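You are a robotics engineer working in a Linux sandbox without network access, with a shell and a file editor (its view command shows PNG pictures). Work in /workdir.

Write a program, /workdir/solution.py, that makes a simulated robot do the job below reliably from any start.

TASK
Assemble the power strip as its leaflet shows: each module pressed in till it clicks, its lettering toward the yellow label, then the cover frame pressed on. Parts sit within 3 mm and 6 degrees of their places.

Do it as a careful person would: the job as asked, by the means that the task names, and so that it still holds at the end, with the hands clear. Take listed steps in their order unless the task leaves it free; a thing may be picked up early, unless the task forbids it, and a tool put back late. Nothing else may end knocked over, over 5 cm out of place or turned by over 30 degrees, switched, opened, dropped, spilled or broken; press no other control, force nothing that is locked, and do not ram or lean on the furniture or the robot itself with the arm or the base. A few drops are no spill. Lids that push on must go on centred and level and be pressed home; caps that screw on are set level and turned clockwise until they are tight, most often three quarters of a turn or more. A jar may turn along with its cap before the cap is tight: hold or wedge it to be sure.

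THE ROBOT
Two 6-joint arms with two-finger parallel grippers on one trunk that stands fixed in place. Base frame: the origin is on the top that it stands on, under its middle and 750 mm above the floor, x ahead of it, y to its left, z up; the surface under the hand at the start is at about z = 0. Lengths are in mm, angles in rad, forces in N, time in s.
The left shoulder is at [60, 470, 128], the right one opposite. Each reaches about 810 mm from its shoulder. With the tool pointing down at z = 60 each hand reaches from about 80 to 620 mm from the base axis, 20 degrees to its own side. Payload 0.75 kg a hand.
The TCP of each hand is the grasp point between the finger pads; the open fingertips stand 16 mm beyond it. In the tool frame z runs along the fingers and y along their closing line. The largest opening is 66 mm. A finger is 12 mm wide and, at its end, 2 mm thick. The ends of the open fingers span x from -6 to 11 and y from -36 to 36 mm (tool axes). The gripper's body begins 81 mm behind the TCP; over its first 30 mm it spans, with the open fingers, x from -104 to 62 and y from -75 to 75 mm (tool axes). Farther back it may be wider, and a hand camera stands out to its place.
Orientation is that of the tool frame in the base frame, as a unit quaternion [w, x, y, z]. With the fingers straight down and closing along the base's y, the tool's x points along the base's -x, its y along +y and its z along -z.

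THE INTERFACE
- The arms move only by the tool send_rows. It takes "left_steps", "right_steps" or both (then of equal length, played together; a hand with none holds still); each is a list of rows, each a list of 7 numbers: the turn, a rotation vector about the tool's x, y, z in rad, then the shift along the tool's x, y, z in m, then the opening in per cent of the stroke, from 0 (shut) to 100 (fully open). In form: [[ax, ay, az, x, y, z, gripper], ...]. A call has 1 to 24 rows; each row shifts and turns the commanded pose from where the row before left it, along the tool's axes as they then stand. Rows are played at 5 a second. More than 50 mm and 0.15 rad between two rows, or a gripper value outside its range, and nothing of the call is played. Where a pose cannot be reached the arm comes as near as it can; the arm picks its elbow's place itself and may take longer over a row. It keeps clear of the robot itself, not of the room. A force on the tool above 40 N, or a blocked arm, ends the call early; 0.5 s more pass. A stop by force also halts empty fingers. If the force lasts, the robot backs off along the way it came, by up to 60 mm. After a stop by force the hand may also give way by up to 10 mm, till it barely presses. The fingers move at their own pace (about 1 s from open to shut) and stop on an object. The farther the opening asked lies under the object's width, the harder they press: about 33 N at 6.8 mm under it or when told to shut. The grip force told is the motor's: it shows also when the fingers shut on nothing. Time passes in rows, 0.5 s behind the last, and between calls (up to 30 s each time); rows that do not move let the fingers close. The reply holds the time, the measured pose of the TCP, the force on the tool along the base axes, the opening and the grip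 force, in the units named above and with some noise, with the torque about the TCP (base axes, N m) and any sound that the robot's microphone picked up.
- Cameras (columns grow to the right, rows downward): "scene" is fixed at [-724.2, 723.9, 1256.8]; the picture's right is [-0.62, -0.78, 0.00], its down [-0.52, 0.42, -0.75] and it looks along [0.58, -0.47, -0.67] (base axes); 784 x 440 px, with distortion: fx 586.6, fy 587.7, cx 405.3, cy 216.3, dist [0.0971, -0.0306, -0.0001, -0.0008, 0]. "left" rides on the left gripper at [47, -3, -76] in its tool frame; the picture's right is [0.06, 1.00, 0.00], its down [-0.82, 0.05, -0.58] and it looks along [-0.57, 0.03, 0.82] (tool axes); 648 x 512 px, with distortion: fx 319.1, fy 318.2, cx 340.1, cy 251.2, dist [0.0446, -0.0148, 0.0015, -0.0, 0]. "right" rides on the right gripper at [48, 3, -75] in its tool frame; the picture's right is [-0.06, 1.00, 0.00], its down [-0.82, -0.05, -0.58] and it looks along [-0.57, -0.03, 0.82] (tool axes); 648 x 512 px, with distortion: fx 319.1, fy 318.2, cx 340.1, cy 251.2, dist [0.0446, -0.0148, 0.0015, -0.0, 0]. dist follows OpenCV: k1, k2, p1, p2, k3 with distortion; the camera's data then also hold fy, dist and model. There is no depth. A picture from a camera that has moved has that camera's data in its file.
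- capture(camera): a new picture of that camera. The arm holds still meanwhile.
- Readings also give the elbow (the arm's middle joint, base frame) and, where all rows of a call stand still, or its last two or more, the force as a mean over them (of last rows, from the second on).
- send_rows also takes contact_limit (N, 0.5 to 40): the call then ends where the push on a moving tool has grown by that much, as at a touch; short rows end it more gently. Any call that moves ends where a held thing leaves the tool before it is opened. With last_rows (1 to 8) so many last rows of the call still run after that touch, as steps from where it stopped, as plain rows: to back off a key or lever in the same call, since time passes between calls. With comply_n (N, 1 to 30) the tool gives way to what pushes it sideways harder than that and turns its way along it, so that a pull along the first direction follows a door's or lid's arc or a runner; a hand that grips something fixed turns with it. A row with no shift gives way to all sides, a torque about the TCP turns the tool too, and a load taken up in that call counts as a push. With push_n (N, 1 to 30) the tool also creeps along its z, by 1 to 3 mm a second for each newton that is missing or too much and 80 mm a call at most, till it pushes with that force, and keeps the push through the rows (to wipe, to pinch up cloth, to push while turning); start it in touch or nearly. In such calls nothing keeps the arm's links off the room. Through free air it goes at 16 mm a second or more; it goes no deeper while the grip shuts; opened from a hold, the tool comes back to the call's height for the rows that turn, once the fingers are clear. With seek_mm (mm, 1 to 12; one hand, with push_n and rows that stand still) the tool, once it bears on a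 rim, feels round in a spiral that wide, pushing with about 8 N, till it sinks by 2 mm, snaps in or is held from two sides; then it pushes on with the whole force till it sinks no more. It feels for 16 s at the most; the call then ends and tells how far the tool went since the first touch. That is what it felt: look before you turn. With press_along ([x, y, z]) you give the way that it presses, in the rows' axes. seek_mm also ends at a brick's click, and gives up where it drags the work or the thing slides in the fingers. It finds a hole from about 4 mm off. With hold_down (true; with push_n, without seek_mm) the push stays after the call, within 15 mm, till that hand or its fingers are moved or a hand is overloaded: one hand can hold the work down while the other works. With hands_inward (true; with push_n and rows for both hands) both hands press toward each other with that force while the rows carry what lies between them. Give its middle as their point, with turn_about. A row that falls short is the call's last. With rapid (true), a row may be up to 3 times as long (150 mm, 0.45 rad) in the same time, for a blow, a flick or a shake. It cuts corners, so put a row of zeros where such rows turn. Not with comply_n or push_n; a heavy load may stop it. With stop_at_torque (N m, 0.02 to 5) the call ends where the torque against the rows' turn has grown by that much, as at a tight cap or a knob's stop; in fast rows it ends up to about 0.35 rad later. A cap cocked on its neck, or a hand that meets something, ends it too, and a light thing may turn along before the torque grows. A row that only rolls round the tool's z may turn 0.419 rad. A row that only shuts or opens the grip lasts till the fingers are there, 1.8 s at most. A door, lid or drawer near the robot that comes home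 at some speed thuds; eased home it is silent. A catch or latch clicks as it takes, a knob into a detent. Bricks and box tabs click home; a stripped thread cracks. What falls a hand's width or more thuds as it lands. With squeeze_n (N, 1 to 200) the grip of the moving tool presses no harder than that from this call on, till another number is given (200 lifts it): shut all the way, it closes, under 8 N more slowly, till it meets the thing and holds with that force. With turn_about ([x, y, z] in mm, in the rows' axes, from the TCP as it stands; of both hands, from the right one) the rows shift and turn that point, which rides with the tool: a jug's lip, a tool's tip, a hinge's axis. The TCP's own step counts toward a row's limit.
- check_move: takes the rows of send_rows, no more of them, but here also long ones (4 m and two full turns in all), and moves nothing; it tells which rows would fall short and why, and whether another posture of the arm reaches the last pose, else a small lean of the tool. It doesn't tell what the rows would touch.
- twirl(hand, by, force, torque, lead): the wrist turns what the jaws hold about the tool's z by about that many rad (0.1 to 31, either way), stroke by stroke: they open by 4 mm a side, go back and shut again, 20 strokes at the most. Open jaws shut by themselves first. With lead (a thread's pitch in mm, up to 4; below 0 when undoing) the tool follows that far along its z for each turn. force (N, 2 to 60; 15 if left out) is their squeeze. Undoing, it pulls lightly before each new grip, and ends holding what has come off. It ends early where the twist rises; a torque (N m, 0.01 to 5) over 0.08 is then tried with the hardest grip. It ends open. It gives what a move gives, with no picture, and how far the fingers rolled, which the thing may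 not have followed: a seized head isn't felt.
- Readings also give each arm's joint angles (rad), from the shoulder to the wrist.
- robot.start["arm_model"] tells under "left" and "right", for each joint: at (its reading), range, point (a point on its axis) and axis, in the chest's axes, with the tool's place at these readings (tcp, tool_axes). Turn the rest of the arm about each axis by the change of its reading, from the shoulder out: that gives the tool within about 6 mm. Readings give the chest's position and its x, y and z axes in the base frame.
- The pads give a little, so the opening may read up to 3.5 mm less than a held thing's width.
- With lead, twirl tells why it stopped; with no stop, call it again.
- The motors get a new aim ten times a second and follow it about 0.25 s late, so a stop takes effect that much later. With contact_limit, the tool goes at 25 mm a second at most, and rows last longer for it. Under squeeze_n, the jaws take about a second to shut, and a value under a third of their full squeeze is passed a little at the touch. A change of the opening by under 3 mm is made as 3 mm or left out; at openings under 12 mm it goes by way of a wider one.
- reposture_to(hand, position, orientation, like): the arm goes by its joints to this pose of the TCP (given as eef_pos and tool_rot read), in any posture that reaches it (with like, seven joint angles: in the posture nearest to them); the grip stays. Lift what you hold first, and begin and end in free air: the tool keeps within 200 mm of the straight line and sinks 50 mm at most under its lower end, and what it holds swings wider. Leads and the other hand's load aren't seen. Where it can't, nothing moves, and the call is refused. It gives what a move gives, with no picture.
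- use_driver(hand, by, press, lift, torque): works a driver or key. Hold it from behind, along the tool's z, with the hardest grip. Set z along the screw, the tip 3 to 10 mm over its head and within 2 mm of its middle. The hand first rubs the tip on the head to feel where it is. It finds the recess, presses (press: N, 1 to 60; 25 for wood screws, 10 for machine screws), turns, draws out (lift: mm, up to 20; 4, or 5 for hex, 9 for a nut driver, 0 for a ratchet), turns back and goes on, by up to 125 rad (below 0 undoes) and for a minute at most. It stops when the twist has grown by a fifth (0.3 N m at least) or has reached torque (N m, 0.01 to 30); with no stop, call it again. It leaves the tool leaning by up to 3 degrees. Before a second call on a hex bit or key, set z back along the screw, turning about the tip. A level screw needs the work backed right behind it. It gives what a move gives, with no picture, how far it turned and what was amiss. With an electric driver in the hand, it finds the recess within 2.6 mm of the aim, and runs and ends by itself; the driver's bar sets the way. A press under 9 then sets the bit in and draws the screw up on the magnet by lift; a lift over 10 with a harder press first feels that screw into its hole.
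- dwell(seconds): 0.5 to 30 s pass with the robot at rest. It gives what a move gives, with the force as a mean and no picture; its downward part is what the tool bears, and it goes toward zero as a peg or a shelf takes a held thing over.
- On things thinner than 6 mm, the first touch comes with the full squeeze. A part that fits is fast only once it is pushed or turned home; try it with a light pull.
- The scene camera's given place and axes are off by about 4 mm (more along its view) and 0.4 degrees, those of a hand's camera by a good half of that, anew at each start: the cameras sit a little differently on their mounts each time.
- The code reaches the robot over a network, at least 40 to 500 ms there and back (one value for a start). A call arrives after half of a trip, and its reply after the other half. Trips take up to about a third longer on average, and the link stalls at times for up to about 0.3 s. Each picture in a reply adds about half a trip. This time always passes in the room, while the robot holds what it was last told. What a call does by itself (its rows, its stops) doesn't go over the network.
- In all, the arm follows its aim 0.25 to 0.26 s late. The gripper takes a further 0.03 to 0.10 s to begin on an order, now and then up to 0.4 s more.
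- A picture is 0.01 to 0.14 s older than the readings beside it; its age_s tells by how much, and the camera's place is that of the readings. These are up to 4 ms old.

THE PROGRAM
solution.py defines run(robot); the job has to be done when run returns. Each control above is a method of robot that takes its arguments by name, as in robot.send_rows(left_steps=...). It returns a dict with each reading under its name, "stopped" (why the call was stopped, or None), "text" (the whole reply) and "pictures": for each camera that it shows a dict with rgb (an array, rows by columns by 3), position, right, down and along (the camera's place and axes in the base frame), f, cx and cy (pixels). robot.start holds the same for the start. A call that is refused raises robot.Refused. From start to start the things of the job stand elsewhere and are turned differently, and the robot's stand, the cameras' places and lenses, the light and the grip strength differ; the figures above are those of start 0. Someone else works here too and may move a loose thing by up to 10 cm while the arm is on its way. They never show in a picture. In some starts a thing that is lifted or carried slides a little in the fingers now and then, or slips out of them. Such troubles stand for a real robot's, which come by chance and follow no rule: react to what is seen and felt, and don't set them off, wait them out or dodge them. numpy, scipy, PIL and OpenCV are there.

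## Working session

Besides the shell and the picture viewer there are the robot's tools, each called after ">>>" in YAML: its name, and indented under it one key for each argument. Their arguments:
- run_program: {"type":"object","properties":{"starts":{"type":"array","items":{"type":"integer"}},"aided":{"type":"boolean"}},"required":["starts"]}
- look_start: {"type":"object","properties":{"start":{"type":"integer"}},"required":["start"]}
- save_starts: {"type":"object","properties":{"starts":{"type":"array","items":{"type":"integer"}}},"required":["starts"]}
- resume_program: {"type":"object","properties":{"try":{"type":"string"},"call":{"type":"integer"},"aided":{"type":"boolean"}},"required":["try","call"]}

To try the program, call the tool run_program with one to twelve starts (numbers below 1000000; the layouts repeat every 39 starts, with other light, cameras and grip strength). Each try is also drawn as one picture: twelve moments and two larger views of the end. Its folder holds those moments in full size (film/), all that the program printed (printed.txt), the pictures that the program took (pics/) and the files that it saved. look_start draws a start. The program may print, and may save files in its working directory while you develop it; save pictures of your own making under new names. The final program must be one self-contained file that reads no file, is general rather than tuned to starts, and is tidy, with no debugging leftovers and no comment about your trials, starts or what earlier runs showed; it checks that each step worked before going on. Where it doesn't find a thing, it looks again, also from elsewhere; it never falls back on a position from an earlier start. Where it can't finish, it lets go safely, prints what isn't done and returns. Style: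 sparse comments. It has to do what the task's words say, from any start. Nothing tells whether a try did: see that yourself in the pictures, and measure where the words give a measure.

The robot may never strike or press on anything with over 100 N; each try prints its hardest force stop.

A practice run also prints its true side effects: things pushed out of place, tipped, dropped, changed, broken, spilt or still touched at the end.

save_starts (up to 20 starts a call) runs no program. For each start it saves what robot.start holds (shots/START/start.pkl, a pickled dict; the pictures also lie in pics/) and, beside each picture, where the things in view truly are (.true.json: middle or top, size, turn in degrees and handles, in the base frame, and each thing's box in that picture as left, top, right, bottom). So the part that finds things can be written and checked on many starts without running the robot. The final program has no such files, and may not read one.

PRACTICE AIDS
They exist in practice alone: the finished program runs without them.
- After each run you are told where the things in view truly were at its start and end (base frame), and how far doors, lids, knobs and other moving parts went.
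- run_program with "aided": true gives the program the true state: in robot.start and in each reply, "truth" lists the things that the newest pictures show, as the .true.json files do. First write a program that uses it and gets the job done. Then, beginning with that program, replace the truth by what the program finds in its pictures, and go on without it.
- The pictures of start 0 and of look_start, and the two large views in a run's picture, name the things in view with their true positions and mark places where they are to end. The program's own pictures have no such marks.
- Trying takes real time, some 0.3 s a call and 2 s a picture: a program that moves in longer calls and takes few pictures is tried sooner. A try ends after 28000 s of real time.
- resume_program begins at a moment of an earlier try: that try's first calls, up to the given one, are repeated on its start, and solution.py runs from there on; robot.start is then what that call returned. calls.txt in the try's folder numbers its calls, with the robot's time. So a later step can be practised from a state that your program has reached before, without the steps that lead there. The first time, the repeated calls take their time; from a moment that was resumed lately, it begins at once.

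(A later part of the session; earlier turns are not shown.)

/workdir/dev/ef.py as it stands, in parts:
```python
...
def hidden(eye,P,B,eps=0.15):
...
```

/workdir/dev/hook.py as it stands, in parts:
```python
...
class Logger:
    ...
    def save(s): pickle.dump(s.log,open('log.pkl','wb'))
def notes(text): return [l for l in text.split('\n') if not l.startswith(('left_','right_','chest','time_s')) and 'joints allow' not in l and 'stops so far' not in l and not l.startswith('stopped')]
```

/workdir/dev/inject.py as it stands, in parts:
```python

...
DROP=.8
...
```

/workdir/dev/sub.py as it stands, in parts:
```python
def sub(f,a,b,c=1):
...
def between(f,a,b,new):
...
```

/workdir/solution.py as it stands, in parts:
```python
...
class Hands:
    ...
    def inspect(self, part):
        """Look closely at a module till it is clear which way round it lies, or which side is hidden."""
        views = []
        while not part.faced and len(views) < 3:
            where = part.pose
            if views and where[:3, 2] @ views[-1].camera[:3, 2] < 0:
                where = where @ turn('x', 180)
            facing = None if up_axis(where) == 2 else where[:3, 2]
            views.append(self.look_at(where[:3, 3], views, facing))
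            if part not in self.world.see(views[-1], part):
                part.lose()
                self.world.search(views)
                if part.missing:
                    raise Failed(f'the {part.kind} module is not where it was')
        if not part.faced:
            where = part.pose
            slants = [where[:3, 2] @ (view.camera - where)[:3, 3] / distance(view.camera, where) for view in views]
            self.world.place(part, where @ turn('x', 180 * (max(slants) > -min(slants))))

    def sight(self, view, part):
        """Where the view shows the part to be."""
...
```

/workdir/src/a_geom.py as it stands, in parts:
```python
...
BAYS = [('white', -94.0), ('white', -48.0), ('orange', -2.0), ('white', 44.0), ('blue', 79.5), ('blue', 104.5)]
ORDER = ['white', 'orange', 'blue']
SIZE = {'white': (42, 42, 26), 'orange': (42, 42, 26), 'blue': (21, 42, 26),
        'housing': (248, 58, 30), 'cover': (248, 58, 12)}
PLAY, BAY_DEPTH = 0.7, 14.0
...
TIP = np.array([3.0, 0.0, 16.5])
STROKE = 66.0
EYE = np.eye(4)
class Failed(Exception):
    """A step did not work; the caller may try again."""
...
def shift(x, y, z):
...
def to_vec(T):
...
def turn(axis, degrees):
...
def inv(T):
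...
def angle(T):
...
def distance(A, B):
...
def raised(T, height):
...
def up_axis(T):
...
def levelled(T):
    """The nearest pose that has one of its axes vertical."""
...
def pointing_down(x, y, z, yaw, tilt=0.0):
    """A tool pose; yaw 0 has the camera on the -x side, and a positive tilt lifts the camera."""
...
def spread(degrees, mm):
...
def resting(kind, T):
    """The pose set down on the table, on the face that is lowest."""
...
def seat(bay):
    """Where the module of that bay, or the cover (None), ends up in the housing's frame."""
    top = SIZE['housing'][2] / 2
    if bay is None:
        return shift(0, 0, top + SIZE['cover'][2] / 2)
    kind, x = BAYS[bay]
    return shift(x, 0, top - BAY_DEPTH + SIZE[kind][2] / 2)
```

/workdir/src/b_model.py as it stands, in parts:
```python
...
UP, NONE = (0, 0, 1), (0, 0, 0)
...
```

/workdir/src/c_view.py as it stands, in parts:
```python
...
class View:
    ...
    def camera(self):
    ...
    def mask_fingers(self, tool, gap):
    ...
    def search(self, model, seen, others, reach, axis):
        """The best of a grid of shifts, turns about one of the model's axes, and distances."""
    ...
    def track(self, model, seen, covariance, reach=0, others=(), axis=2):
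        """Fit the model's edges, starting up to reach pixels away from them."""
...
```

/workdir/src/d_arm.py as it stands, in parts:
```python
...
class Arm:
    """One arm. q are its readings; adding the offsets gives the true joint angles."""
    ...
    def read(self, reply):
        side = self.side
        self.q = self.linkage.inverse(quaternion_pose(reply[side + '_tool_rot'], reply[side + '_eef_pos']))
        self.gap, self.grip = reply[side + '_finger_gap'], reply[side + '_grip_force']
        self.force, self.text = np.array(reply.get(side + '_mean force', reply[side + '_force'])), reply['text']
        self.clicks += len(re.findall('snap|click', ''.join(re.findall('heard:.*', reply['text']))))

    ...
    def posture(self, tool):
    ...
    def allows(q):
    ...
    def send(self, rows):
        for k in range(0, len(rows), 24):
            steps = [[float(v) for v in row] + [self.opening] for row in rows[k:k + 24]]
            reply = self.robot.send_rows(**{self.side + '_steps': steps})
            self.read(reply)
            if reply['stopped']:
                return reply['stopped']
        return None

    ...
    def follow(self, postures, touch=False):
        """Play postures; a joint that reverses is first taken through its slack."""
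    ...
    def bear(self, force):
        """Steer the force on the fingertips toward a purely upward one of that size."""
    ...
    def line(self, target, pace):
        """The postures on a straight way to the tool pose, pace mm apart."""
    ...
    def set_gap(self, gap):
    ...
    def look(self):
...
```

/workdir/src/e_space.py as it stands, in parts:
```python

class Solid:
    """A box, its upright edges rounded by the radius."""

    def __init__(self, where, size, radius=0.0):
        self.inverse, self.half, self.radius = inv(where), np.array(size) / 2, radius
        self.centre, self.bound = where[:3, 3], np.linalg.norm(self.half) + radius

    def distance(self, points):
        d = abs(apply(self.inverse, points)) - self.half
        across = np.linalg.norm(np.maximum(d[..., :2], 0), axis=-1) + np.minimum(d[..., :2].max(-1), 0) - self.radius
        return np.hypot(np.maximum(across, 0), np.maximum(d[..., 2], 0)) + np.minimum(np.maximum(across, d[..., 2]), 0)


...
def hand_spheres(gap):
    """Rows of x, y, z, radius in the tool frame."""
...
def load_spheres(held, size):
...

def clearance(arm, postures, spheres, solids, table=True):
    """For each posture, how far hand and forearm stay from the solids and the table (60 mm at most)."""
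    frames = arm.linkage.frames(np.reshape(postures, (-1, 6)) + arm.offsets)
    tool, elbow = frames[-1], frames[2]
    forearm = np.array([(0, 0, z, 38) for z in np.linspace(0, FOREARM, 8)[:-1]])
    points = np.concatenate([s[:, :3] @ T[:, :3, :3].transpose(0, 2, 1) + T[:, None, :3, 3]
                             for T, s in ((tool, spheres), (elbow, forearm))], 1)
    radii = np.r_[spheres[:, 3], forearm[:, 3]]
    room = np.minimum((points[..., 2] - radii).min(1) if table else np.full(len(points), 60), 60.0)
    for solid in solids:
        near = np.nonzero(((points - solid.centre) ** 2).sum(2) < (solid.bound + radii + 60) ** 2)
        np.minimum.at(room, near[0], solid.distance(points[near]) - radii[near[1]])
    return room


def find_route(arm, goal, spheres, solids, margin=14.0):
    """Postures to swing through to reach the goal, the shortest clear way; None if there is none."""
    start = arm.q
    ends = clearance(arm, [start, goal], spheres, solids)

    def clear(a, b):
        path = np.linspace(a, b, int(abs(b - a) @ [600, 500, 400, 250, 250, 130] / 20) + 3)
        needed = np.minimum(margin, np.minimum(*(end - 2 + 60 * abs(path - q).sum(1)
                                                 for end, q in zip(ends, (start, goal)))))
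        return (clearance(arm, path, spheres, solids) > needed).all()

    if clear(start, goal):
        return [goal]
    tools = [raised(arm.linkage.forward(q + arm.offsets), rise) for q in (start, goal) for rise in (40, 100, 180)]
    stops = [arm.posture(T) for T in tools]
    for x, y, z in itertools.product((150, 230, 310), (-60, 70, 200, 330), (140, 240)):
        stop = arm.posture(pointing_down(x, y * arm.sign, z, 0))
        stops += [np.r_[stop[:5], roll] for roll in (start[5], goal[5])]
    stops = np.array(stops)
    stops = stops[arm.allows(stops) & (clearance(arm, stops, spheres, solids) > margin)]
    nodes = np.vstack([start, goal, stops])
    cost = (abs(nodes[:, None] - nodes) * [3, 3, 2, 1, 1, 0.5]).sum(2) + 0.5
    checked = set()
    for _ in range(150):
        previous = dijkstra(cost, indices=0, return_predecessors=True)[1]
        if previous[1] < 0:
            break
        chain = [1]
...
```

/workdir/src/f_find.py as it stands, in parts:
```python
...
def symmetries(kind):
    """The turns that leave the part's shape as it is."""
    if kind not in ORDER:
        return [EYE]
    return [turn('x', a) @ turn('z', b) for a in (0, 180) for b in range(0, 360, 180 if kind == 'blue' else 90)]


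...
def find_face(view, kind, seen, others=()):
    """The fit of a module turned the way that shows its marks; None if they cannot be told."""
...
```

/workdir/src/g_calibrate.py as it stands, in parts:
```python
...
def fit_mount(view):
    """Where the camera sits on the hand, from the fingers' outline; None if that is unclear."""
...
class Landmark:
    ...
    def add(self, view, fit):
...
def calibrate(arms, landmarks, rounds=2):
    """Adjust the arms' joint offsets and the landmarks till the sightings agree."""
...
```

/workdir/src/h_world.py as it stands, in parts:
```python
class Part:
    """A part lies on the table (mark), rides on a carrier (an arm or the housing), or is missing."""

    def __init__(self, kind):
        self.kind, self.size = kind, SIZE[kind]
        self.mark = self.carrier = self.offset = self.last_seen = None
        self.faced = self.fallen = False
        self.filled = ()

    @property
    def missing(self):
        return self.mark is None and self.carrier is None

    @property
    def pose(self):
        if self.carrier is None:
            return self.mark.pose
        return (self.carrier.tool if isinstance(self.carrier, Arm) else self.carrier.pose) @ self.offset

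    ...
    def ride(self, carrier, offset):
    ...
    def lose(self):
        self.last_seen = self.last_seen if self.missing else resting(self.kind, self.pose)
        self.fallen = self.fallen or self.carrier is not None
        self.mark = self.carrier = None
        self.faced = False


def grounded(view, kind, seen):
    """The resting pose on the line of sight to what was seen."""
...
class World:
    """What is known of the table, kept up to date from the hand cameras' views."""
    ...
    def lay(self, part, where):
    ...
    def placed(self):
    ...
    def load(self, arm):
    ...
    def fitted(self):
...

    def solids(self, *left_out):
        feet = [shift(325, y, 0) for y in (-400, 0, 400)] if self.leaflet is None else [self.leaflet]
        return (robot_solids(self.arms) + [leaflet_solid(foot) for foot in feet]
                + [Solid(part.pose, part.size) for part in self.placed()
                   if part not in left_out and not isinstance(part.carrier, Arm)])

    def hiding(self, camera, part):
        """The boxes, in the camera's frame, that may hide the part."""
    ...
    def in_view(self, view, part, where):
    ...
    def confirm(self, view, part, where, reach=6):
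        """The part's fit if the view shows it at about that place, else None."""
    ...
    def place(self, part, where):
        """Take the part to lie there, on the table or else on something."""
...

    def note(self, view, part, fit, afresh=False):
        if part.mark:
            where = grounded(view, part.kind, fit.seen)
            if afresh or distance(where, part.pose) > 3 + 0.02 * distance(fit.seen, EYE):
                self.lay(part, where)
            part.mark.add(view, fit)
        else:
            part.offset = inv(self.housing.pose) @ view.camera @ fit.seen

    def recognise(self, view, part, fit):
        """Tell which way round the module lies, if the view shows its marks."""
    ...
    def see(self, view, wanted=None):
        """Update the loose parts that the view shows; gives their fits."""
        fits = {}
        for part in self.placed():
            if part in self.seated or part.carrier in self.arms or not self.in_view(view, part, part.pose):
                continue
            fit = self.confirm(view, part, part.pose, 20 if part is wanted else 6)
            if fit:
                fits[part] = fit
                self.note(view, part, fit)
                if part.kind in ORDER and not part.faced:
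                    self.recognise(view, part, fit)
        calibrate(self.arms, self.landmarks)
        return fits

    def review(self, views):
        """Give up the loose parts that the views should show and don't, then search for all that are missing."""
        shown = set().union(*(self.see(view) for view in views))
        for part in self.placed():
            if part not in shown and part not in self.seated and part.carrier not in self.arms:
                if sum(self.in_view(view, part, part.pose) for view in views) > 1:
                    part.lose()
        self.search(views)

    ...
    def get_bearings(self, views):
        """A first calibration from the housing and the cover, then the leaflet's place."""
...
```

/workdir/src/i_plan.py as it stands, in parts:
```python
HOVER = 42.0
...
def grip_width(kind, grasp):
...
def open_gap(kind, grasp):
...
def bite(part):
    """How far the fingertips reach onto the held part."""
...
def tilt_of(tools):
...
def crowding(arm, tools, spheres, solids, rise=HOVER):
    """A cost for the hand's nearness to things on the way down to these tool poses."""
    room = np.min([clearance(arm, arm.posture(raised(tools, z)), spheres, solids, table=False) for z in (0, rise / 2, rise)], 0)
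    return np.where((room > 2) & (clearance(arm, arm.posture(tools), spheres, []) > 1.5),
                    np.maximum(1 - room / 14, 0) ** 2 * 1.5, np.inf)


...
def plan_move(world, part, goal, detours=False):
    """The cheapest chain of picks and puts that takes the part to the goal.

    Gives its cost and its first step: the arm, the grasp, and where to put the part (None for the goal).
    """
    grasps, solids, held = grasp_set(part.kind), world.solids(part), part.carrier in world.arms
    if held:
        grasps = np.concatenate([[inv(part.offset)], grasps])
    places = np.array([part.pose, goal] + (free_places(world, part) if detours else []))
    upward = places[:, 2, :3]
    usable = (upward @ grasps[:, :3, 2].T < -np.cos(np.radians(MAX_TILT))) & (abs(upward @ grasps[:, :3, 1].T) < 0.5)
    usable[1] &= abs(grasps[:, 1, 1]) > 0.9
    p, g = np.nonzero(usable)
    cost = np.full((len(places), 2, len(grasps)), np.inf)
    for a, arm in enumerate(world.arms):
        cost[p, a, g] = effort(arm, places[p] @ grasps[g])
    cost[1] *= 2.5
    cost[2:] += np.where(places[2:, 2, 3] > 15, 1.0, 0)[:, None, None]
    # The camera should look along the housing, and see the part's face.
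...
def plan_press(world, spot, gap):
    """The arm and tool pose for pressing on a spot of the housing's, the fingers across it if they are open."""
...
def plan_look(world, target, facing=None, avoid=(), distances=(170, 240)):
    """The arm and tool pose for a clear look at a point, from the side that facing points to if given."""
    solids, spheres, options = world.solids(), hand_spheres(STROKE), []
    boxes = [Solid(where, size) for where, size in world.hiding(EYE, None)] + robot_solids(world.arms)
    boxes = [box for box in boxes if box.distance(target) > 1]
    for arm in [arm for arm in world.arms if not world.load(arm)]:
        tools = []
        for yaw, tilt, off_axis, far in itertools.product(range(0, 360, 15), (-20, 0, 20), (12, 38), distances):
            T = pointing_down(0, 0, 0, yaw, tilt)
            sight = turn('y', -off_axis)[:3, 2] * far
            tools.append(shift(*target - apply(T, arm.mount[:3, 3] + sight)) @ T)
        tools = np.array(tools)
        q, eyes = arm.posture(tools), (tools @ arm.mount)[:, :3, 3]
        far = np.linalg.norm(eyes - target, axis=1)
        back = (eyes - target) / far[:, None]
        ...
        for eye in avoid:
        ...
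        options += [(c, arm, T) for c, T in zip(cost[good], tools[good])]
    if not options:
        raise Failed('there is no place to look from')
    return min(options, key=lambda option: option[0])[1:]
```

```bash
cd /workdir; cp -r src /tmp/src_015; cat > src/j_job.py <<'EOF'

# Poses for a look round: x, y toward the arm's own side, z, yaw, tilt. The last is where an arm waits.
SURVEY = [(220, 160, 270, 75, 20), (140, 80, 270, 0, 20), (260, 280, 270, -90, 20),
          (340, 240, 270, -165, 20), (180, 360, 270, 0, 20)]
PRESS_FORCES = (14, 18, 22, 26, 29, 32, 34, 35, 36)
TRIES = 10


class Hands:
    """The moves that the job is made of."""

    def __init__(self, robot):
        self.arms = [Arm(robot, side) for side in ('left', 'right')]
        self.world = World(self.arms)
        self.variation = itertools.cycle((0, 1, -1))

    def move(self, arm, postures, touch=False):
        stopped = arm.follow(postures, touch)
        if stopped:
            raise Failed(f'the {arm.side} arm {stopped}')

    def descend(self, arm, target, heights, touch=False, way=UP):
        """Come down on the target by stages, each making up for the last one's error."""
        for height in heights:
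            self.move(arm, arm.line(shift(*np.multiply(way, height)) @ target, 4 if touch else 10), touch)

    def touch_down(self, arm, target, heights, force):
        for height in heights:
            self.descend(arm, target, [height], touch=True)
            if arm.force[2] > force:
                break

    def rise(self, arm, height):
        """Go straight up, as far as the arm can."""
        postures = arm.line(raised(arm.tool, height), 15)
        reached = np.cumprod(arm.allows(postures)).astype(bool)
        if reached.any():
            self.move(arm, postures[reached])

    def swing_to(self, arm, target):
        spheres, part = hand_spheres(arm.gap), self.world.load(arm)
        if part:
            spheres = np.vstack([spheres, load_spheres(part.offset, part.size)])
        route = find_route(arm, arm.posture(target), spheres, self.world.solids())
        if route is None:
            arm.trouble.append(arm.posture(target))
            raise Failed(f'the {arm.side} arm has no clear way')
        for q in route:
            self.move(arm, arm.swing(q))

    @staticmethod
    def survey_pose(arm, k, aside=0):
        x, y, z, yaw, tilt = SURVEY[k]
        return pointing_down(x, (y + 45 * aside) * arm.sign, z, (yaw + 25 * aside) * arm.sign, tilt)

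    def park(self, arm):
        if distance(arm.tool, self.survey_pose(arm, -1)) > 40:
            self.swing_to(arm, self.survey_pose(arm, -1))

    def travel(self, arm, target):
        self.park(self.arms[1 - self.arms.index(arm)])
        self.swing_to(arm, target)

    def look_round(self):
        """Views of the whole table, from other places than the time before."""
        views, aside = [], next(self.variation)
        for arm in self.arms:
            if not self.world.load(arm):
                arm.set_gap(STROKE)
                for tool in (self.survey_pose(arm, k, aside) for k in range(len(SURVEY))):
                    if not aside or arm.allows(arm.posture(tool)):
                        self.travel(arm, tool)
                        views.append(arm.look())
        return views

    def look_at(self, point, earlier, facing=None, distances=(170, 240)):
        """A list with a view of the point from another place than the earlier ones, if there is such a place."""
        plan = plan_look(self.world, point, facing, [view.camera[:3, 3] for view in earlier], distances)
        if plan is None:
            return []
        arm, tool = plan
        arm.set_gap(STROKE)
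        self.travel(arm, tool)
        return [arm.look()]

    def survey(self):
        for arm in self.arms:
            self.move(arm, arm.line(shift(min(300 - arm.tool[0, 3], 0), 0, 0) @ arm.tool, 40))
            self.park(arm)
        views = self.look_round()
        for arm in self.arms:
            mounts = (fit_mount(view) for view in views if view.arm is arm)
            arm.mount = next((mount for mount in mounts if mount is not None), arm.mount)
        for view in views:
            view.mask_fingers(inv(view.arm.mount), view.gap)
        self.world.get_bearings(views)
        self.world.search(views)

    def find(self, part):
        """Look for a missing part: near where it was, then all over the table."""
        views = []
        for _ in range(0 if part.last_seen is None else 3):
            views += self.look_at(np.r_[part.last_seen[:2, 3], 48], views, distances=(240, 300))
            if len(views) > part.fallen:
                self.world.review(views)
            if not part.missing:
                return
        self.world.review(views + self.look_round())
        if part.missing:
            part.fallen = part is not self.world.housing
            raise Failed(f'the {part.name} is not to be found')

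    def inspect(self, part):
        """Look closely at a module till it is clear which way round it lies, or which side is hidden."""
        views = []
        for _ in range(3):
            where = part.pose
            if views and where[:3, 2] @ views[-1].camera[:3, 2] < 0:
                where = where @ turn('x', 180)
            facing = where[:3, 2] if up_axis(where) != 2 else where[:3, 2] * np.sign(where[2, 2])
            for view in self.look_at(where[:3, 3], views, facing):
                views.append(view)
                if part not in self.world.see(view, part):
                    part.lose()
                    self.world.search(views)
            if part.missing:
                raise Failed(f'the {part.name} is not where it was')
            if part.faced:
                return
        where = part.pose
        slants = [where[:3, 2] @ (view.camera - where)[:3, 3] / distance(view.camera, where) for view in views]
        if slants and max(slants) > -min(slants):
            self.world.place(part, where @ turn('x', 180))

    def sight(self, view, part):
        """Where the view shows the part to be; fails unless that is about where it was."""
        expected, fit = part.pose, self.world.see(view, part).get(part)
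        if not fit:
            view.arm.trouble.append(view.q)
            part.lose()
            raise Failed(f'the {part.name} is not where it was')
        where = grounded(view, part.kind, fit.seen) if part.kind in ORDER and part.mark else view.camera @ fit.seen
        if distance(where, expected) > 12 or angle(inv(where) @ expected) > 15:
            raise Failed(f'the {part.name} has moved')
        return where

    def pick(self, arm, part, grasp):
        target = part.pose @ grasp
        way = UP - target[2, 1] * target[:3, 1]
        arm.set_gap(open_gap(part.kind, grasp))
        self.travel(arm, raised(target, HOVER))
        self.descend(arm, self.sight(arm.look(), part) @ grasp, [24], way=way)
        where = self.sight(arm.look(), part)
        self.descend(arm, where @ grasp, [16, 6, 0], way=way)
        arm.set_gap(0)
        if abs(arm.gap + 1.5 - grip_width(part.kind, grasp)) > 3:
            arm.trouble.append(arm.q)
            arm.set_gap(open_gap(part.kind, grasp))
            raise Failed(f'the fingers missed the {part.name}')
        part.ride(arm, inv(arm.tool) @ where)
        part.taken_from, part.fallen = where, False
        self.rise(arm, HOVER + 8)
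        if not self.check_hold(arm.look(), part) or bite(part) < 4:
            arm.trouble.append(arm.q)
            self.set_down(arm, part, where)
            raise Failed(f'the {part.name} sits badly in the fingers')

    def check_hold(self, view, part):
        """See how the part sits in the fingers; False if the picture doesn't tell."""
        arm, others, fits = view.arm, self.world.hiding(view.camera, part), []
        for slide, swing in itertools.product((0, 6), (0, -12, 12)):
            seen = inv(arm.mount) @ shift(*TIP + [0, 0, slide]) @ turn('y', swing) @ shift(*-TIP) @ part.offset
            fit = view.track(part.model, seen, spread(5, 5), 16, others)
            fits.append(view.track(part.model, fit.seen, spread(5, 5), 0, others))
            if fits[-1].quality > 0.7:
                break
        fit = max(fits, key=lambda fit: fit.merit)
        if fit.quality < 0.5:
            return False
        part.offset = arm.mount @ self.world.recognise(view, part, fit).seen
        return True

    @staticmethod
    def release(arm, part):
        arm.set_gap(min(grip_width(part.kind, inv(part.offset)) + 14, STROKE))

    def put(self, arm, part, place):
        self.travel(arm, raised(place @ inv(part.offset), HOVER))
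        before = part.offset
        self.check_hold(arm.look(), part)
        way = min(symmetries(part.kind), key=lambda way: angle(inv(before @ way) @ part.offset))
        self.set_down(arm, part, place @ way)

    def set_down(self, arm, part, place):
        target = place @ inv(part.offset)
        self.descend(arm, target, [24, 14])
        self.touch_down(arm, target, (6, 0), arm.force[2] + 12)
        self.release(arm, part)
        self.world.place(part, place)
        self.rise(arm, HOVER + 8)

    def aim(self, arm, part, bay):
        """The tool pose that has the held part on its seat, from one picture of both."""
        view, before = arm.look(), part.offset
        if not self.check_hold(view, part):
            arm.trouble.append(arm.q)
            raise Failed(f'the {part.name} is not to be seen in the fingers')
        if angle(inv(before) @ part.offset) > 10:
            raise Failed(f'the {part.name} has turned in the fingers')
        return self.sight(view, self.world.housing) @ seat(bay) @ inv(part.offset)

    def insert(self, arm, part, bay):
        """Lower the held part into its bay, or the cover over the modules, and let go."""
        housing, (rim, catch) = self.world.housing, entry(bay)
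        self.travel(arm, raised(housing.pose @ seat(bay) @ inv(part.offset), HOVER + 6))
        self.descend(arm, self.aim(arm, part, bay), [rim + 18, rim + 11])
        for _ in range(4):
            target = self.aim(arm, part, bay)
            self.descend(arm, target, [rim + 6, rim + 3])
            self.descend(arm, target, [catch], touch=True)
            self.aim(arm, part, bay)
            if (inv(housing.pose @ seat(bay)) @ part.pose)[2, 3] < rim - 2.5:
                break
            self.rise(arm, 16)
            self.descend(arm, target, [rim + 11])
        else:
            arm.trouble.append(arm.q)
            raise Failed(f'the {part.name} does not go in')
        self.release(arm, part)
        part.ride(housing, shift(0, 0, catch) @ seat(bay))
        self.rise(arm, 35)

    def press(self, part, bay, x):
        """Press on the part, x mm along from its middle; True if it clicks home."""
        world, gap = self.world, 49 if bay is None else 0
        spot = seat(bay) @ shift(x, 0, part.size[2] / 2)
        arm, tool = plan_press(world, world.housing.pose @ spot, gap)
        arm.set_gap(STROKE)
        self.travel(arm, raised(tool, HOVER))
        tool = inv(world.housing.pose) @ tool
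        self.sight(arm.look(), part)
        if not world.lodged(part, bay):
            raise Failed(f'the {part.name} does not sit in its place')
        tool = shift(*world.housing.pose[:2, :2] @ (part.offset - seat(bay))[:2, 3], 0) @ world.housing.pose @ tool
        arm.set_gap(gap)
        self.descend(arm, tool, [20, 13])
        clicks = arm.clicks
        self.touch_down(arm, tool, range(8, -8, -3), 9)
        for force in PRESS_FORCES:
            if arm.clicks > clicks or arm.bear(force):
                break
        home = arm.clicks > clicks and (arm.tool - tool)[2, 3] < 3.5
        if not home:
            arm.trouble.append(arm.q)
        self.rise(arm, 50)
        return home


class Job(Hands):
    def fetch(self, kind, goal):
        """Pick up the loose part of that kind that is easiest to bring to the goal, or that is in the way."""
        parts = self.world.loose(kind)
        parts = [part for part in parts if part.carrier is self.world.housing] or parts
        _, step, part = min(((*plan_move(self.world, part, goal), part) for part in parts), key=lambda plan: plan[0])
        if step is None:
            part.lose()
            raise Failed(f'no hand can take the {part.name}')
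        self.pick(step[0], part, step[1])

    def push_home(self, part, bay):
        """True once the part has clicked, or is seen to lie on its seat after the hardest presses."""
        if any(self.press(part, bay, x) for x in ((0, -70, 70) if bay is None else (0, 0, 0))):
            return True
        for view in self.look_at(part.pose[:3, 3], []):
            self.sight(view, part)
        return distance(part.offset, seat(bay)) < 2.5

    def advance(self, bay):
        """Take the part for that bay one step further; True once it is home."""
        world, kind = self.world, 'cover' if bay is None else BAYS[bay][0]
        for part in [world.housing] + world.loose(kind):
            if part.missing:
                self.find(part)
            if not part.faced and part.carrier not in self.arms:
                self.inspect(part)
        if any(part.missing for part in [world.housing] + world.loose(kind)):
            return False
        goal = raised(world.housing.pose @ seat(bay), 6)
        for part in world.loose(kind):
            if world.lodged(part, bay) and self.push_home(part, bay):
                world.fix(part, bay)
                return True
        if not any(map(world.load, self.arms)):
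            self.fetch(kind, goal)
        part = next(filter(None, map(world.load, self.arms)))
        step = plan_move(world, part, goal)[1]
        if step is None or step[2] is not None:
            self.put(part.carrier, part, step[2] if step else part.taken_from)
        else:
            self.insert(part.carrier, part, bay)
        return False

    def recover(self):
        """After a failed step: feel whether the hands still hold their parts, and lift them clear."""
        for arm in self.arms:
            part = self.world.load(arm)
            if part:
                arm.set_gap(0)
                if arm.gap < 12:
                    part.lose()
            if arm.tool[2, 3] < 90:
                self.rise(arm, 100 - arm.tool[2, 3])

    def attempt(self, step, *arguments):
        """Repeat a step till it is done, recovering from what goes wrong on the way."""
        failures = []
        for _ in range(2 * TRIES):
            try:
                if failures[-1:] and failures[-1].fresh:
                    pass
            except Failed:
                pass
EOF
cat dev/t22.py; grep -n "heard" runs/015_start2/out.txt | head -12
```

```text
from lib import *
import time
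LF={3:(429,100,-90),12:(529,50,-90)}
for st in map(int,sys.argv[1:]):
    R=FakeRobot(st); arms=[Arm(R,s) for s in ('left','right')]; W=World(arms); tr=layout(st)
    W.bare=np.ones(PLAN_X.shape,np.float32); W.bare[(PLAN_Y>300)&(PLAN_X>220)]=-1
    for t in tr:
        k=kind(t)
        if k=='leaflet': W.leaflet=leaflet_foot(t); continue
        p=next(p for p in W.parts if p.kind==k and p.missing); W.lay(p,tpose(t)@(turn('y',180) if k=='blue' and st%2 else EYE)); p.mark.sightings=[1]
    if W.leaflet is None: W.leaflet=shift(432,60,0)
    t0=time.time(); o=''
    jobs=[(k,x) for kd in ORDER for k,x in BAYS if k==kd]+[('cover',0)]
    for k,x in jobs:
        seat=shift(x,0,14) if k!='cover' else shift(0,0,21)
        goal=raised(W.housing.pose@seat,6 if k!='cover' else 2)
        ps=[p for p in W.parts if p.kind==k and p.mark]
        if not ps: continue
        o+=' | '+k[0]+':'
        for n in range(5):
            c,step,p=min(((*plan_move(W,p,goal),p) for p in ps),key=lambda e:e[0])
            if step is None: o+='NONE'; break
            a,g,d=step
            sg=lambda T:'%d'%(tilt_of(T)*np.sign(T[2,0]))
            o+=' %s%s>%s'%(a.side[0],sg(p.pose@g),sg((goal if d is None else d)@g))+('(%.1f)'%c if n==0 else '')
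            if d is None: break
            W.lay(p,d)
        p.ride(W.housing,seat)
    print(st,o,round(time.time()-t0),flush=True)
17:   #61 r {} None ['heard: snap'] F [ 0.44  0.94 13.78] z 58.5
47:   #117 r {} None ['heard: snap'] F [-0.54 -0.43 14.78] z 58.2
68:   #154 l {} None ['heard: snap'] F [ 0.1  -4.76 27.18] z 58.3
95:   #205 r {} None ['heard: snap'] F [-0.93 -6.28 19.61] z 58.1
116:   #247 l {} None ['heard: snap'] F [ 0.57 -3.08 20.53] z 58.3
141:   #302 l {} None ['heard: snap'] F [-0.54  0.33 17.49] z 58.4
160:   #341 r {} None ['heard: snap'] F [ 0.48  3.88 26.55] z 58.3
```

```bash
cd /workdir; cat > /tmp/e1.py <<'EOF'
exec(open('/workdir/dev/sub.py').read())
J='/workdir/src/j_job.py'; H='/workdir/src/h_world.py'; P='/workdir/src/i_plan.py'; F='/workdir/src/f_find.py'; E='/workdir/src/e_space.py'; D='/workdir/src/d_arm.py'; A='/workdir/src/a_geom.py'
s=open(J).read(); s=s[:s.index('class Job(Hands):')]+'''class Job(Hands):
    def fetch(self, parts, goal):
        """Pick up the part that is in the way, or else the one that is easiest to bring to the goal."""
        parts = [part for part in parts if part.carrier is self.world.housing] or parts
        for part in parts:
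            if not part.faced:
                self.inspect(part)
        _, step, part = min(((*plan_move(self.world, part, goal), part) for part in parts), key=lambda plan: plan[0])
        if step is None:
            part.lose()
            raise Failed(f'no hand can take the {part.name}')
        self.pick(step[0], part, step[1])

    def deliver(self, part, bay, goal):
        """Insert the held part, or set it down where it can be taken in a better way."""
        arm, step = part.carrier, plan_move(self.world, part, goal)[1]
        if step is None:
            self.put(arm, part, part.taken_with @ part.offset)
        elif step[2] is not None:
            self.put(arm, part, step[2])
        else:
            self.insert(arm, part, bay)

    def push_home(self, part, bay):
        """True once the part has clicked, or is seen to lie on its seat after the hardest presses."""
        if any(self.press(part, bay, x) for x in ((0, -70, 70) if bay is None else (0, 0, 0))):
            return True
        for view in self.look_at(part.pose[:3, 3], []):
            self.sight(view, part)
        return distance(part.offset, seat(bay)) < 2.5

    def advance(self, bay):
        """Take the work on that bay, or on the cover (None), one step further; True once it is done."""
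        world = self.world
        if world.housing.missing:
            self.find(world.housing)
        parts, goal = world.loose(bay), raised(world.housing.pose @ seat(bay), 6)
        for part in parts:
            if part.carrier in self.arms:
                self.deliver(part, bay, goal)
                return False
            if world.lodged(part, bay) and self.push_home(part, bay):
                world.fix(part, bay)
                return True
        missing = [part for part in parts if part.missing]
        if missing:
            self.find(missing[0])
        else:
            self.fetch(parts, goal)
        return False

    def recover(self):
        """After a failed step: feel whether the hands still hold their parts, and lift them clear."""
        for arm in self.arms:
            part = self.world.load(arm)
            if part:
                arm.set_gap(0)
                if arm.gap < 12:
                    part.lose()
            if arm.tool[2, 3] < 90:
                self.rise(arm, 100 - arm.tool[2, 3])

    def withdraw(self):
        """Put back whatever is still held and take the hands away."""
        for arm in self.arms:
            part = self.world.load(arm)
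            if part:
                self.put(arm, part, part.taken_with @ part.offset)
        for arm in self.arms:
            self.park(arm)
            arm.set_gap(STROKE)
        return True

    def persist(self, step, *arguments):
        """Repeat a step till it tells that it is done, recovering from what goes wrong on the way."""
        failures, shaken = [], False
        for _ in range(MAX_STEPS):
            try:
                if shaken:
                    self.recover()
                shaken = False
                if step(*arguments):
                    return
            except (Failed, np.linalg.LinAlgError) as error:
                failures.append(error)
                shaken = True
                if len(failures) == MAX_FAILURES:
                    break
        raise Failed(failures[-1] if failures else 'it took too many steps')


def run(robot):
    job = Job(robot)
    to_do = sorted(range(len(BAYS)), key=lambda bay: ORDER.index(BAYS[bay][0])) + [None]
    try:
        job.persist(job.survey)
        while to_do:
            job.persist(job.advance, to_do[0])
            to_do.pop(0)
        print('The power strip is assembled.')
    except Failed as error:
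        names = ['the cover frame' if bay is None else f'the {BAYS[bay][0]} module of bay {bay + 1}' for bay in to_do]
        print(f'Gave up: {error}. Not done: {", ".join(names)}.')
    try:
        job.persist(job.withdraw)
    except Failed as error:
        print(f'The hands are not clear: {error}.')
'''
open(J,'w').write(s)
sub(J,'TRIES = 10','MAX_STEPS, MAX_FAILURES = 36, 9')
sub(J,'''        self.world.search(views)

    def find''','''        self.world.search(views)
        return True

    def find''')
sub(J,"part.taken_from, part.fallen = where, False","part.taken_with, part.fallen = arm.tool, False")
sub(J,'''        before = part.offset
        self.check_hold(arm.look(), part)
        way = min(symmetries(part.kind), key=lambda way: angle(inv(before @ way) @ part.offset))
        self.set_down(arm, part, place @ way)
''','''        self.check_hold(arm.look(), part)
        self.set_down(arm, part, place)
''')
sub(J,'''        target = place @ inv(part.offset)
        self.descend(arm, target, [24, 14])''','''        place = min((place @ way for way in symmetries(part.kind)), key=lambda T: angle(inv(T) @ part.pose))
        target = place @ inv(part.offset)
        self.descend(arm, target, [24, 14])''')
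between(J,"        world, gap = self.world, 49","        arm.set_gap(gap)\n        self.descend",'''        world, expected, gap = self.world, part.pose, 49 if bay is None else 0
        spot = shift(*part.offset[:2, 3] + [x, 0], seat(bay)[2, 3] + part.size[2] / 2)
        arm, tool = plan_press(world, world.housing.pose @ spot, gap)
        arm.set_gap(STROKE)
        self.travel(arm, raised(tool, HOVER))
        tool[:2, 3] += (self.sight(arm.look(), part) - expected)[:2, 3]
        if not world.lodged(part, bay):
            raise Failed(f'the {part.name} does not sit in its place')
''')
sub(A,'''    return shift(x, 0, top - BAY_DEPTH + SIZE[kind][2] / 2)
''','''    return shift(x, 0, top - BAY_DEPTH + SIZE[kind][2] / 2)


def entry(bay):
    """How high above its seat the part begins to enter, and how high it is let go."""
    return (12.0, 3.0) if bay is None else (BAY_DEPTH, 8.5)
''')
between(H,"    def __init__(self, kind):\n        self.kind, self.size","    @property\n    def missing",'''    def __init__(self, kind):
        self.kind, self.size, self.name = kind, SIZE[kind], kind + ' module' * (kind in ORDER)
        self.mark = self.carrier = self.offset = self.last_seen = self.taken_with = None
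        self.faced, self.fallen, self.filled = kind not in ORDER, False, ()

''')
sub(H,"            return self.mark.pose\n","            return self.mark.pose if self.mark else self.last_seen\n")
sub(H,"        self.last_seen = self.last_seen if self.missing else resting(self.kind, self.pose)\n        self.fallen = self.fallen or self.carrier is not None\n        self.mark = self.carrier = None\n        self.faced = False",
"        self.last_seen, self.fallen = self.pose, self.fallen or self.carrier is not None\n        self.mark = self.carrier = None\n        self.faced = self.kind not in ORDER")
sub(H,'''    def solids(self''','''    def loose(self, bay):
        """The parts that may yet go to that place."""
        kind = 'cover' if bay is None else BAYS[bay][0]
        return [part for part in self.parts if part.kind == kind and part not in self.seated]

    def lodged(self, part, bay):
        """Whether the part has entered its place the right way round, so that a press will take it home."""
        if part.carrier is not self.housing or not part.faced:
            return False
        error = inv(seat(bay)) @ part.offset
        return np.hypot(*error[:2, 3]) < 4 and error[2, 3] < entry(bay)[1] + 5 and angle(error) < 12

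    def fix(self, part, bay):
        part.ride(self.housing, seat(bay))
        self.seated.append(part)
        if bay is not None:
            self.housing.filled += (bay,)

    def solids(self''')
between(H,"    def note(self","    def review",'''    def note(self, view, part, fit):
        if part.mark:
            where = grounded(view, part.kind, fit.seen)
            if distance(where, part.pose) > 3 + 0.02 * distance(fit.seen, EYE) or angle(inv(where) @ part.pose) > 15:
                self.lay(part, where)
            part.mark.add(view, fit)
        else:
            part.offset = inv(self.housing.pose) @ view.camera @ fit.seen

    def recognise(self, view, part, fit):
        """The fit, turned the way round that the view shows the part to lie."""
        others = self.hiding(view.camera, part)
        if part.kind in ORDER:
            marked = find_face(view, part.kind, fit.seen, others)
            part.faced = part.faced or marked is not None
            return marked or fit
        turned = view.track(part.model, fit.seen @ turn('z', 180), spread(2, 6), 0, others)
        return turned if turned.quality > fit.quality + 0.1 and not part.filled else fit

    def see(self, view, wanted=None):
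        """Update the loose parts that the view shows; gives their fits."""
        fits = {}
        for part in self.placed():
            if part in self.seated or part.carrier in self.arms or not self.in_view(view, part, part.pose):
                continue
            fit = self.confirm(view, part, part.pose, 20 if part is wanted else 6)
            if fit:
                fits[part] = self.recognise(view, part, fit) if part is wanted or not part.faced else fit
                if part.mark:
                    self.note(view, part, fits[part])
        calibrate(self.arms, self.landmarks)
        for part in set(fits) & set(self.fitted()):
            self.note(view, part, fits[part])
        return fits

''')
sub(H,'''            if part.kind in ORDER and not part.faced:
                self.recognise(view, part, fit)

    def has_room''','''            if not part.faced:
                self.note(view, part, self.recognise(view, part, fit))
        if not part.mark and not part.faced:
            self.place(part, where)

    def has_room''')
sub(F,'''    """The turns that leave the part's shape as it is."""
    if kind not in ORDER:
        return [EYE]''','''    """The turns that leave the part's outline as it is."""
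    if kind not in ORDER:
        return [EYE, turn('z', 180)]''')
sub(P,'''    if not options:
        raise Failed('there is no place to look from')
    return min(options, key=lambda option: option[0])[1:]''','''    return min(options, key=lambda option: option[0])[1:] if options else None''')
sub(P,"(abs(upward @ grasps[:, :3, 1].T) < 0.5)","(abs(upward @ grasps[:, :3, 1].T) < 0.6)")
sub(E,"def clearance(arm, postures, spheres, solids, table=True):","def clearance(arm, postures, spheres, solids, floor=0.0):")
sub(E,"from the solids and the table (60","from the solids and the floor height (60")
sub(E,"room = np.minimum((points[..., 2] - radii).min(1) if table else np.full(len(points), 60), 60.0)","room = np.minimum((points[..., 2] - radii).min(1) - floor, 60.0)")
sub(P,"spheres, solids, table=False)","spheres, solids, -np.inf)")
sub(E,"    ends = clearance(arm, [start, goal], spheres, solids)\n","    room = functools.partial(clearance, arm, spheres=spheres, solids=solids, floor=CLUTTER)\n    ends = room([start, goal])\n")
sub(E,"return (clearance(arm, path, spheres, solids) > needed).all()","return (room(path) > needed).all()")
sub(E,"(clearance(arm, stops, spheres, solids) > margin)","(room(stops) > margin)")
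sub(E,"\nclass Solid:","\nCLUTTER = 30.0  # routes keep above this height, as things may lie where they are not known to\n\n\nclass Solid:")
sub(D,'''            reply = self.robot.send_rows(**{self.side + '_steps': steps})
''','''            try:
                reply = self.robot.send_rows(**{self.side + '_steps': steps})
            except self.robot.Refused as refusal:
                raise Failed(f'a move was refused ({refusal})') from refusal
''')
sub(D,"        self.force, self.text = np.array(reply.get(side + '_mean force', reply[side + '_force'])), reply['text']","        self.force = np.array(reply.get(side + '_mean force', reply[side + '_force']))")
EOF
cat dev/sub.py; python /tmp/e1.py; sed -n 1,8p src/e_space.py; cat build.sh
```

```text
def sub(f,a,b,c=1):
    f='/workdir/src/'+f; s=open(f).read(); assert a in s,(f,a); open(f,'w').write(s.replace(a,b,c))
def between(f,a,b,new):
    f='/workdir/src/'+f; s=open(f).read(); i=s.index(a); j=s.index(b,i+1) if b else len(s); open(f,'w').write(s[:i]+new+s[j:])

class Solid:
    """A box, its upright edges rounded by the radius."""

    def __init__(self, where, size, radius=0.0):
        self.inverse, self.half, self.radius = inv(where), np.array(size) / 2, radius
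        self.centre, self.bound = where[:3, 3], np.linalg.norm(self.half) + radius

#!/bin/bash
# build.sh [dev files...]: concatenates src/ (and the given dev files) into solution.py
cd /workdir
python - "$@" <<'P'
import glob,sys
parts=[open(f).read().strip('\n') for f in sorted(glob.glob('src/[a-z]_*.py'))+sys.argv[1:]]
open('solution.py','w').write('\n\n\n'.join(parts)+'\n')
P
python -m py_compile solution.py && wc -l solution.pyTraceback (most recent call last):
  File "/tmp/e1.py", line 112, in <module>
    sub(J,'TRIES = 10','MAX_STEPS, MAX_FAILURES = 36, 9')
    ~~~^^^^^^^^^^^^^^^^^^^^^^^^^^^^^^^^^^^^^^^^^^^^^^^^^^
  File "<string>", line 2, in sub
FileNotFoundError: [Errno 2] No such file or directory: '/workdir/src//workdir/src/j_job.py'
```

```bash
cd /workdir; python - <<'EOF'
s=open('/tmp/e1.py').read()
s=s.replace("J='/workdir/src/j_job.py'; H='/workdir/src/h_world.py'; P='/workdir/src/i_plan.py'; F='/workdir/src/f_find.py'; E='/workdir/src/e_space.py'; D='/workdir/src/d_arm.py'; A='/workdir/src/a_geom.py'","import os; os.chdir('/workdir/src'); J='j_job.py'; H='h_world.py'; P='i_plan.py'; F='f_find.py'; E='e_space.py'; D='d_arm.py'; A='a_geom.py'")
s=s.replace("""                self.note(view, part, self.recognise(view, part, fit))
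        if not part.mark and not part.faced:
            self.place(part, where)
""","""                fit = self.recognise(view, part, fit)
                if part.faced:
                    self.note(view, part, fit)
""")
open('/tmp/e1.py','w').write(s)
EOF
python /tmp/e1.py
cat > dev/trace.py <<'EOF'
OUT=[]
ROBOT=[None]
def say(*a): OUT.append(' '.join(str(x) for x in a))
def dv(T): return (to_vec(T)*[57.3,57.3,57.3,1,1,1]).round(1)
def N(): return '#%d'%(len(ROBOT[0].log)-1)
def traced(cls, name, after=None, before=None):
    f=getattr(cls,name)
    def g(self,*a,**k):
        m=before(self,*a,**k) if before else None
        try: r=f(self,*a,**k)
        except Exception as e:
            if name in ('advance','survey','withdraw','recover'): say(N(),'TROUBLE',type(e).__name__,e)
            raise
        if after: after(self,r,*a,**k)
        return r
    setattr(cls,name,g)
def truth(kinds):
    return [(t['name'][:2],*[int(c) for c in t['centre']],int(t['yaw']),t['tilt']) for t in ROBOT[0].truth or [] if t['name'][:2] in kinds and 'yaw' in t]
def near_truth(part,T):
    c=[t for t in truth([{'housing':'st'}.get(part.kind,part.kind[:2])])]
    return min(c,key=lambda t:np.linalg.norm(np.array(t[1:4])-T[:3,3])) if c else None
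def _send(a,r,rows,**k):
    n=notes(ROBOT[0].last['text'])
    if n or r or k: say('  ',N(),a.side[0],r and r[:90],n,'F',a.force,'z %.1f'%a.tool[2,3])
traced(Arm,'send',_send)
traced(Arm,'bear',lambda a,r,f: say('   bear',f,'F',a.force.round(),'z %.1f'%a.tool[2,3]))
_ch=Hands.check_hold
def ch(s,view,part):
    o=part.offset; r=_ch(s,view,part); say('  ',N(),'hold',r,dv(inv(o)@part.offset),'gap',view.gap,'rel',dv(inv(s.world.housing.pose)@part.pose) if not s.world.housing.missing else '',near_truth(part,part.pose)); return r
Hands.check_hold=ch
traced(World,'see',lambda w,r,v,*k: say('  ',N(),'see',' '.join('%s%.2f'%(p.kind[0],f.quality) for p,f in r.items())))
traced(World,'search',lambda w,r,v: say('  ',N(),'search',len(v),'missing',[p.kind for p in w.parts if p.missing]))
traced(World,'lodged',lambda w,r,p,b: say('  ',N(),'lodged',r,dv(inv(seat(b))@p.offset)) if p.carrier is w.housing else 0)
traced(Hands,'pick',None,lambda s,a,p,g: say(N(),'PICK',p.kind,a.side,p.pose[:3,3].round(),'tilt',tilt_of(p.pose@g).round(),'faced',p.faced))
traced(Hands,'put',None,lambda s,a,p,T: say(N(),'PUT',p.kind,T[:3,3].round(),'tilt',tilt_of(T@inv(p.offset)).round()))
traced(Hands,'insert',None,lambda s,a,p,b: say(N(),'INSERT',p.kind,b,'tilt',tilt_of(s.world.housing.pose@inv(p.offset)).round()))
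traced(Hands,'press',lambda s,r,p,*k,**kk: say(N(),'PRESSED',r))
traced(Hands,'inspect',lambda s,r,p: say(N(),'INSPECTED',p.kind,p.faced))
traced(Hands,'find',None,lambda s,p: say(N(),'FIND',p.kind))
for _n in ('advance','withdraw','recover'): traced(Job,_n)
traced(Hands,'survey')
traced(World,'adopt',lambda w,r,p,T,fits: say('  ',N(),'ADOPT',p.kind,T[:3,3].round(),'lean %.0f'%angle(inv(levelled(T))@T),'up',up_axis(T),'faced',p.faced,['%.2f'%f.quality for v,f in fits],near_truth(p,T)) if p.last_seen is not None and len(ROBOT[0].log)>40 else 0)
_run=run
def run(robot):
    robot=ROBOT[0]=Logger(robot); t=time.time()
    try: _run(robot)
    except Exception: say(traceback.format_exc()); print(traceback.format_exc().split("\n")[-2])
    say('real %.0f cpu %.0f'%(time.time()-t,time.process_time()))
    robot.save(); open('out.txt','w').write('\n'.join(OUT))
EOF
sed -i '$d' dev/inject.py; tail -3 dev/inject.py
cat > dev/brief.py <<'EOF'
import sys,glob,re
for d in sorted(glob.glob('/workdir/runs/%s_start*'%sys.argv[1])):
    try: L=open(d+'/out.txt').read().split('\n')
    except Exception: print(d,'no trace'); continue
    o=[]
    for l in L:
        w=l.split()
        if len(w)<2: continue
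        if w[1]=='PICK': o.append(w[2][0]+w[3][0].upper())
        elif w[1]=='PUT': o.append('put')
        elif w[1]=='PRESSED': o.append('ok' if w[2]=='True' else '{NOCLICK %s}'%w[0])
        elif w[1]=='INSPECTED': o.append('i' if w[3]=='True' else 'i?')
        elif w[1]=='TROUBLE': o.append('{%s %s}'%(w[0],re.sub(r'stopped in row.*?: |; the comm.*|the ','',' '.join(w[3:]))[:60]))
        elif w[1]=='INJECT': o.append('INJ')
        elif w[1]=='ADOPT' : o.append('<%s>'%' '.join(w[2:]).split(' faced')[0])
        elif w[0] in('real','Traceback'): o.append(l)
    print(d.split('_start')[1]+':',' '.join(o))
EOF
./build.sh dev/hook.py dev/trace.py; python -m pyflakes solution.py 2>&1 | head
```

```text
    return _ins(s,arm,part,bay)
Hands.insert=ins
DROP=.8
1889 solution.py
python3.13: No module named pyflakes
```

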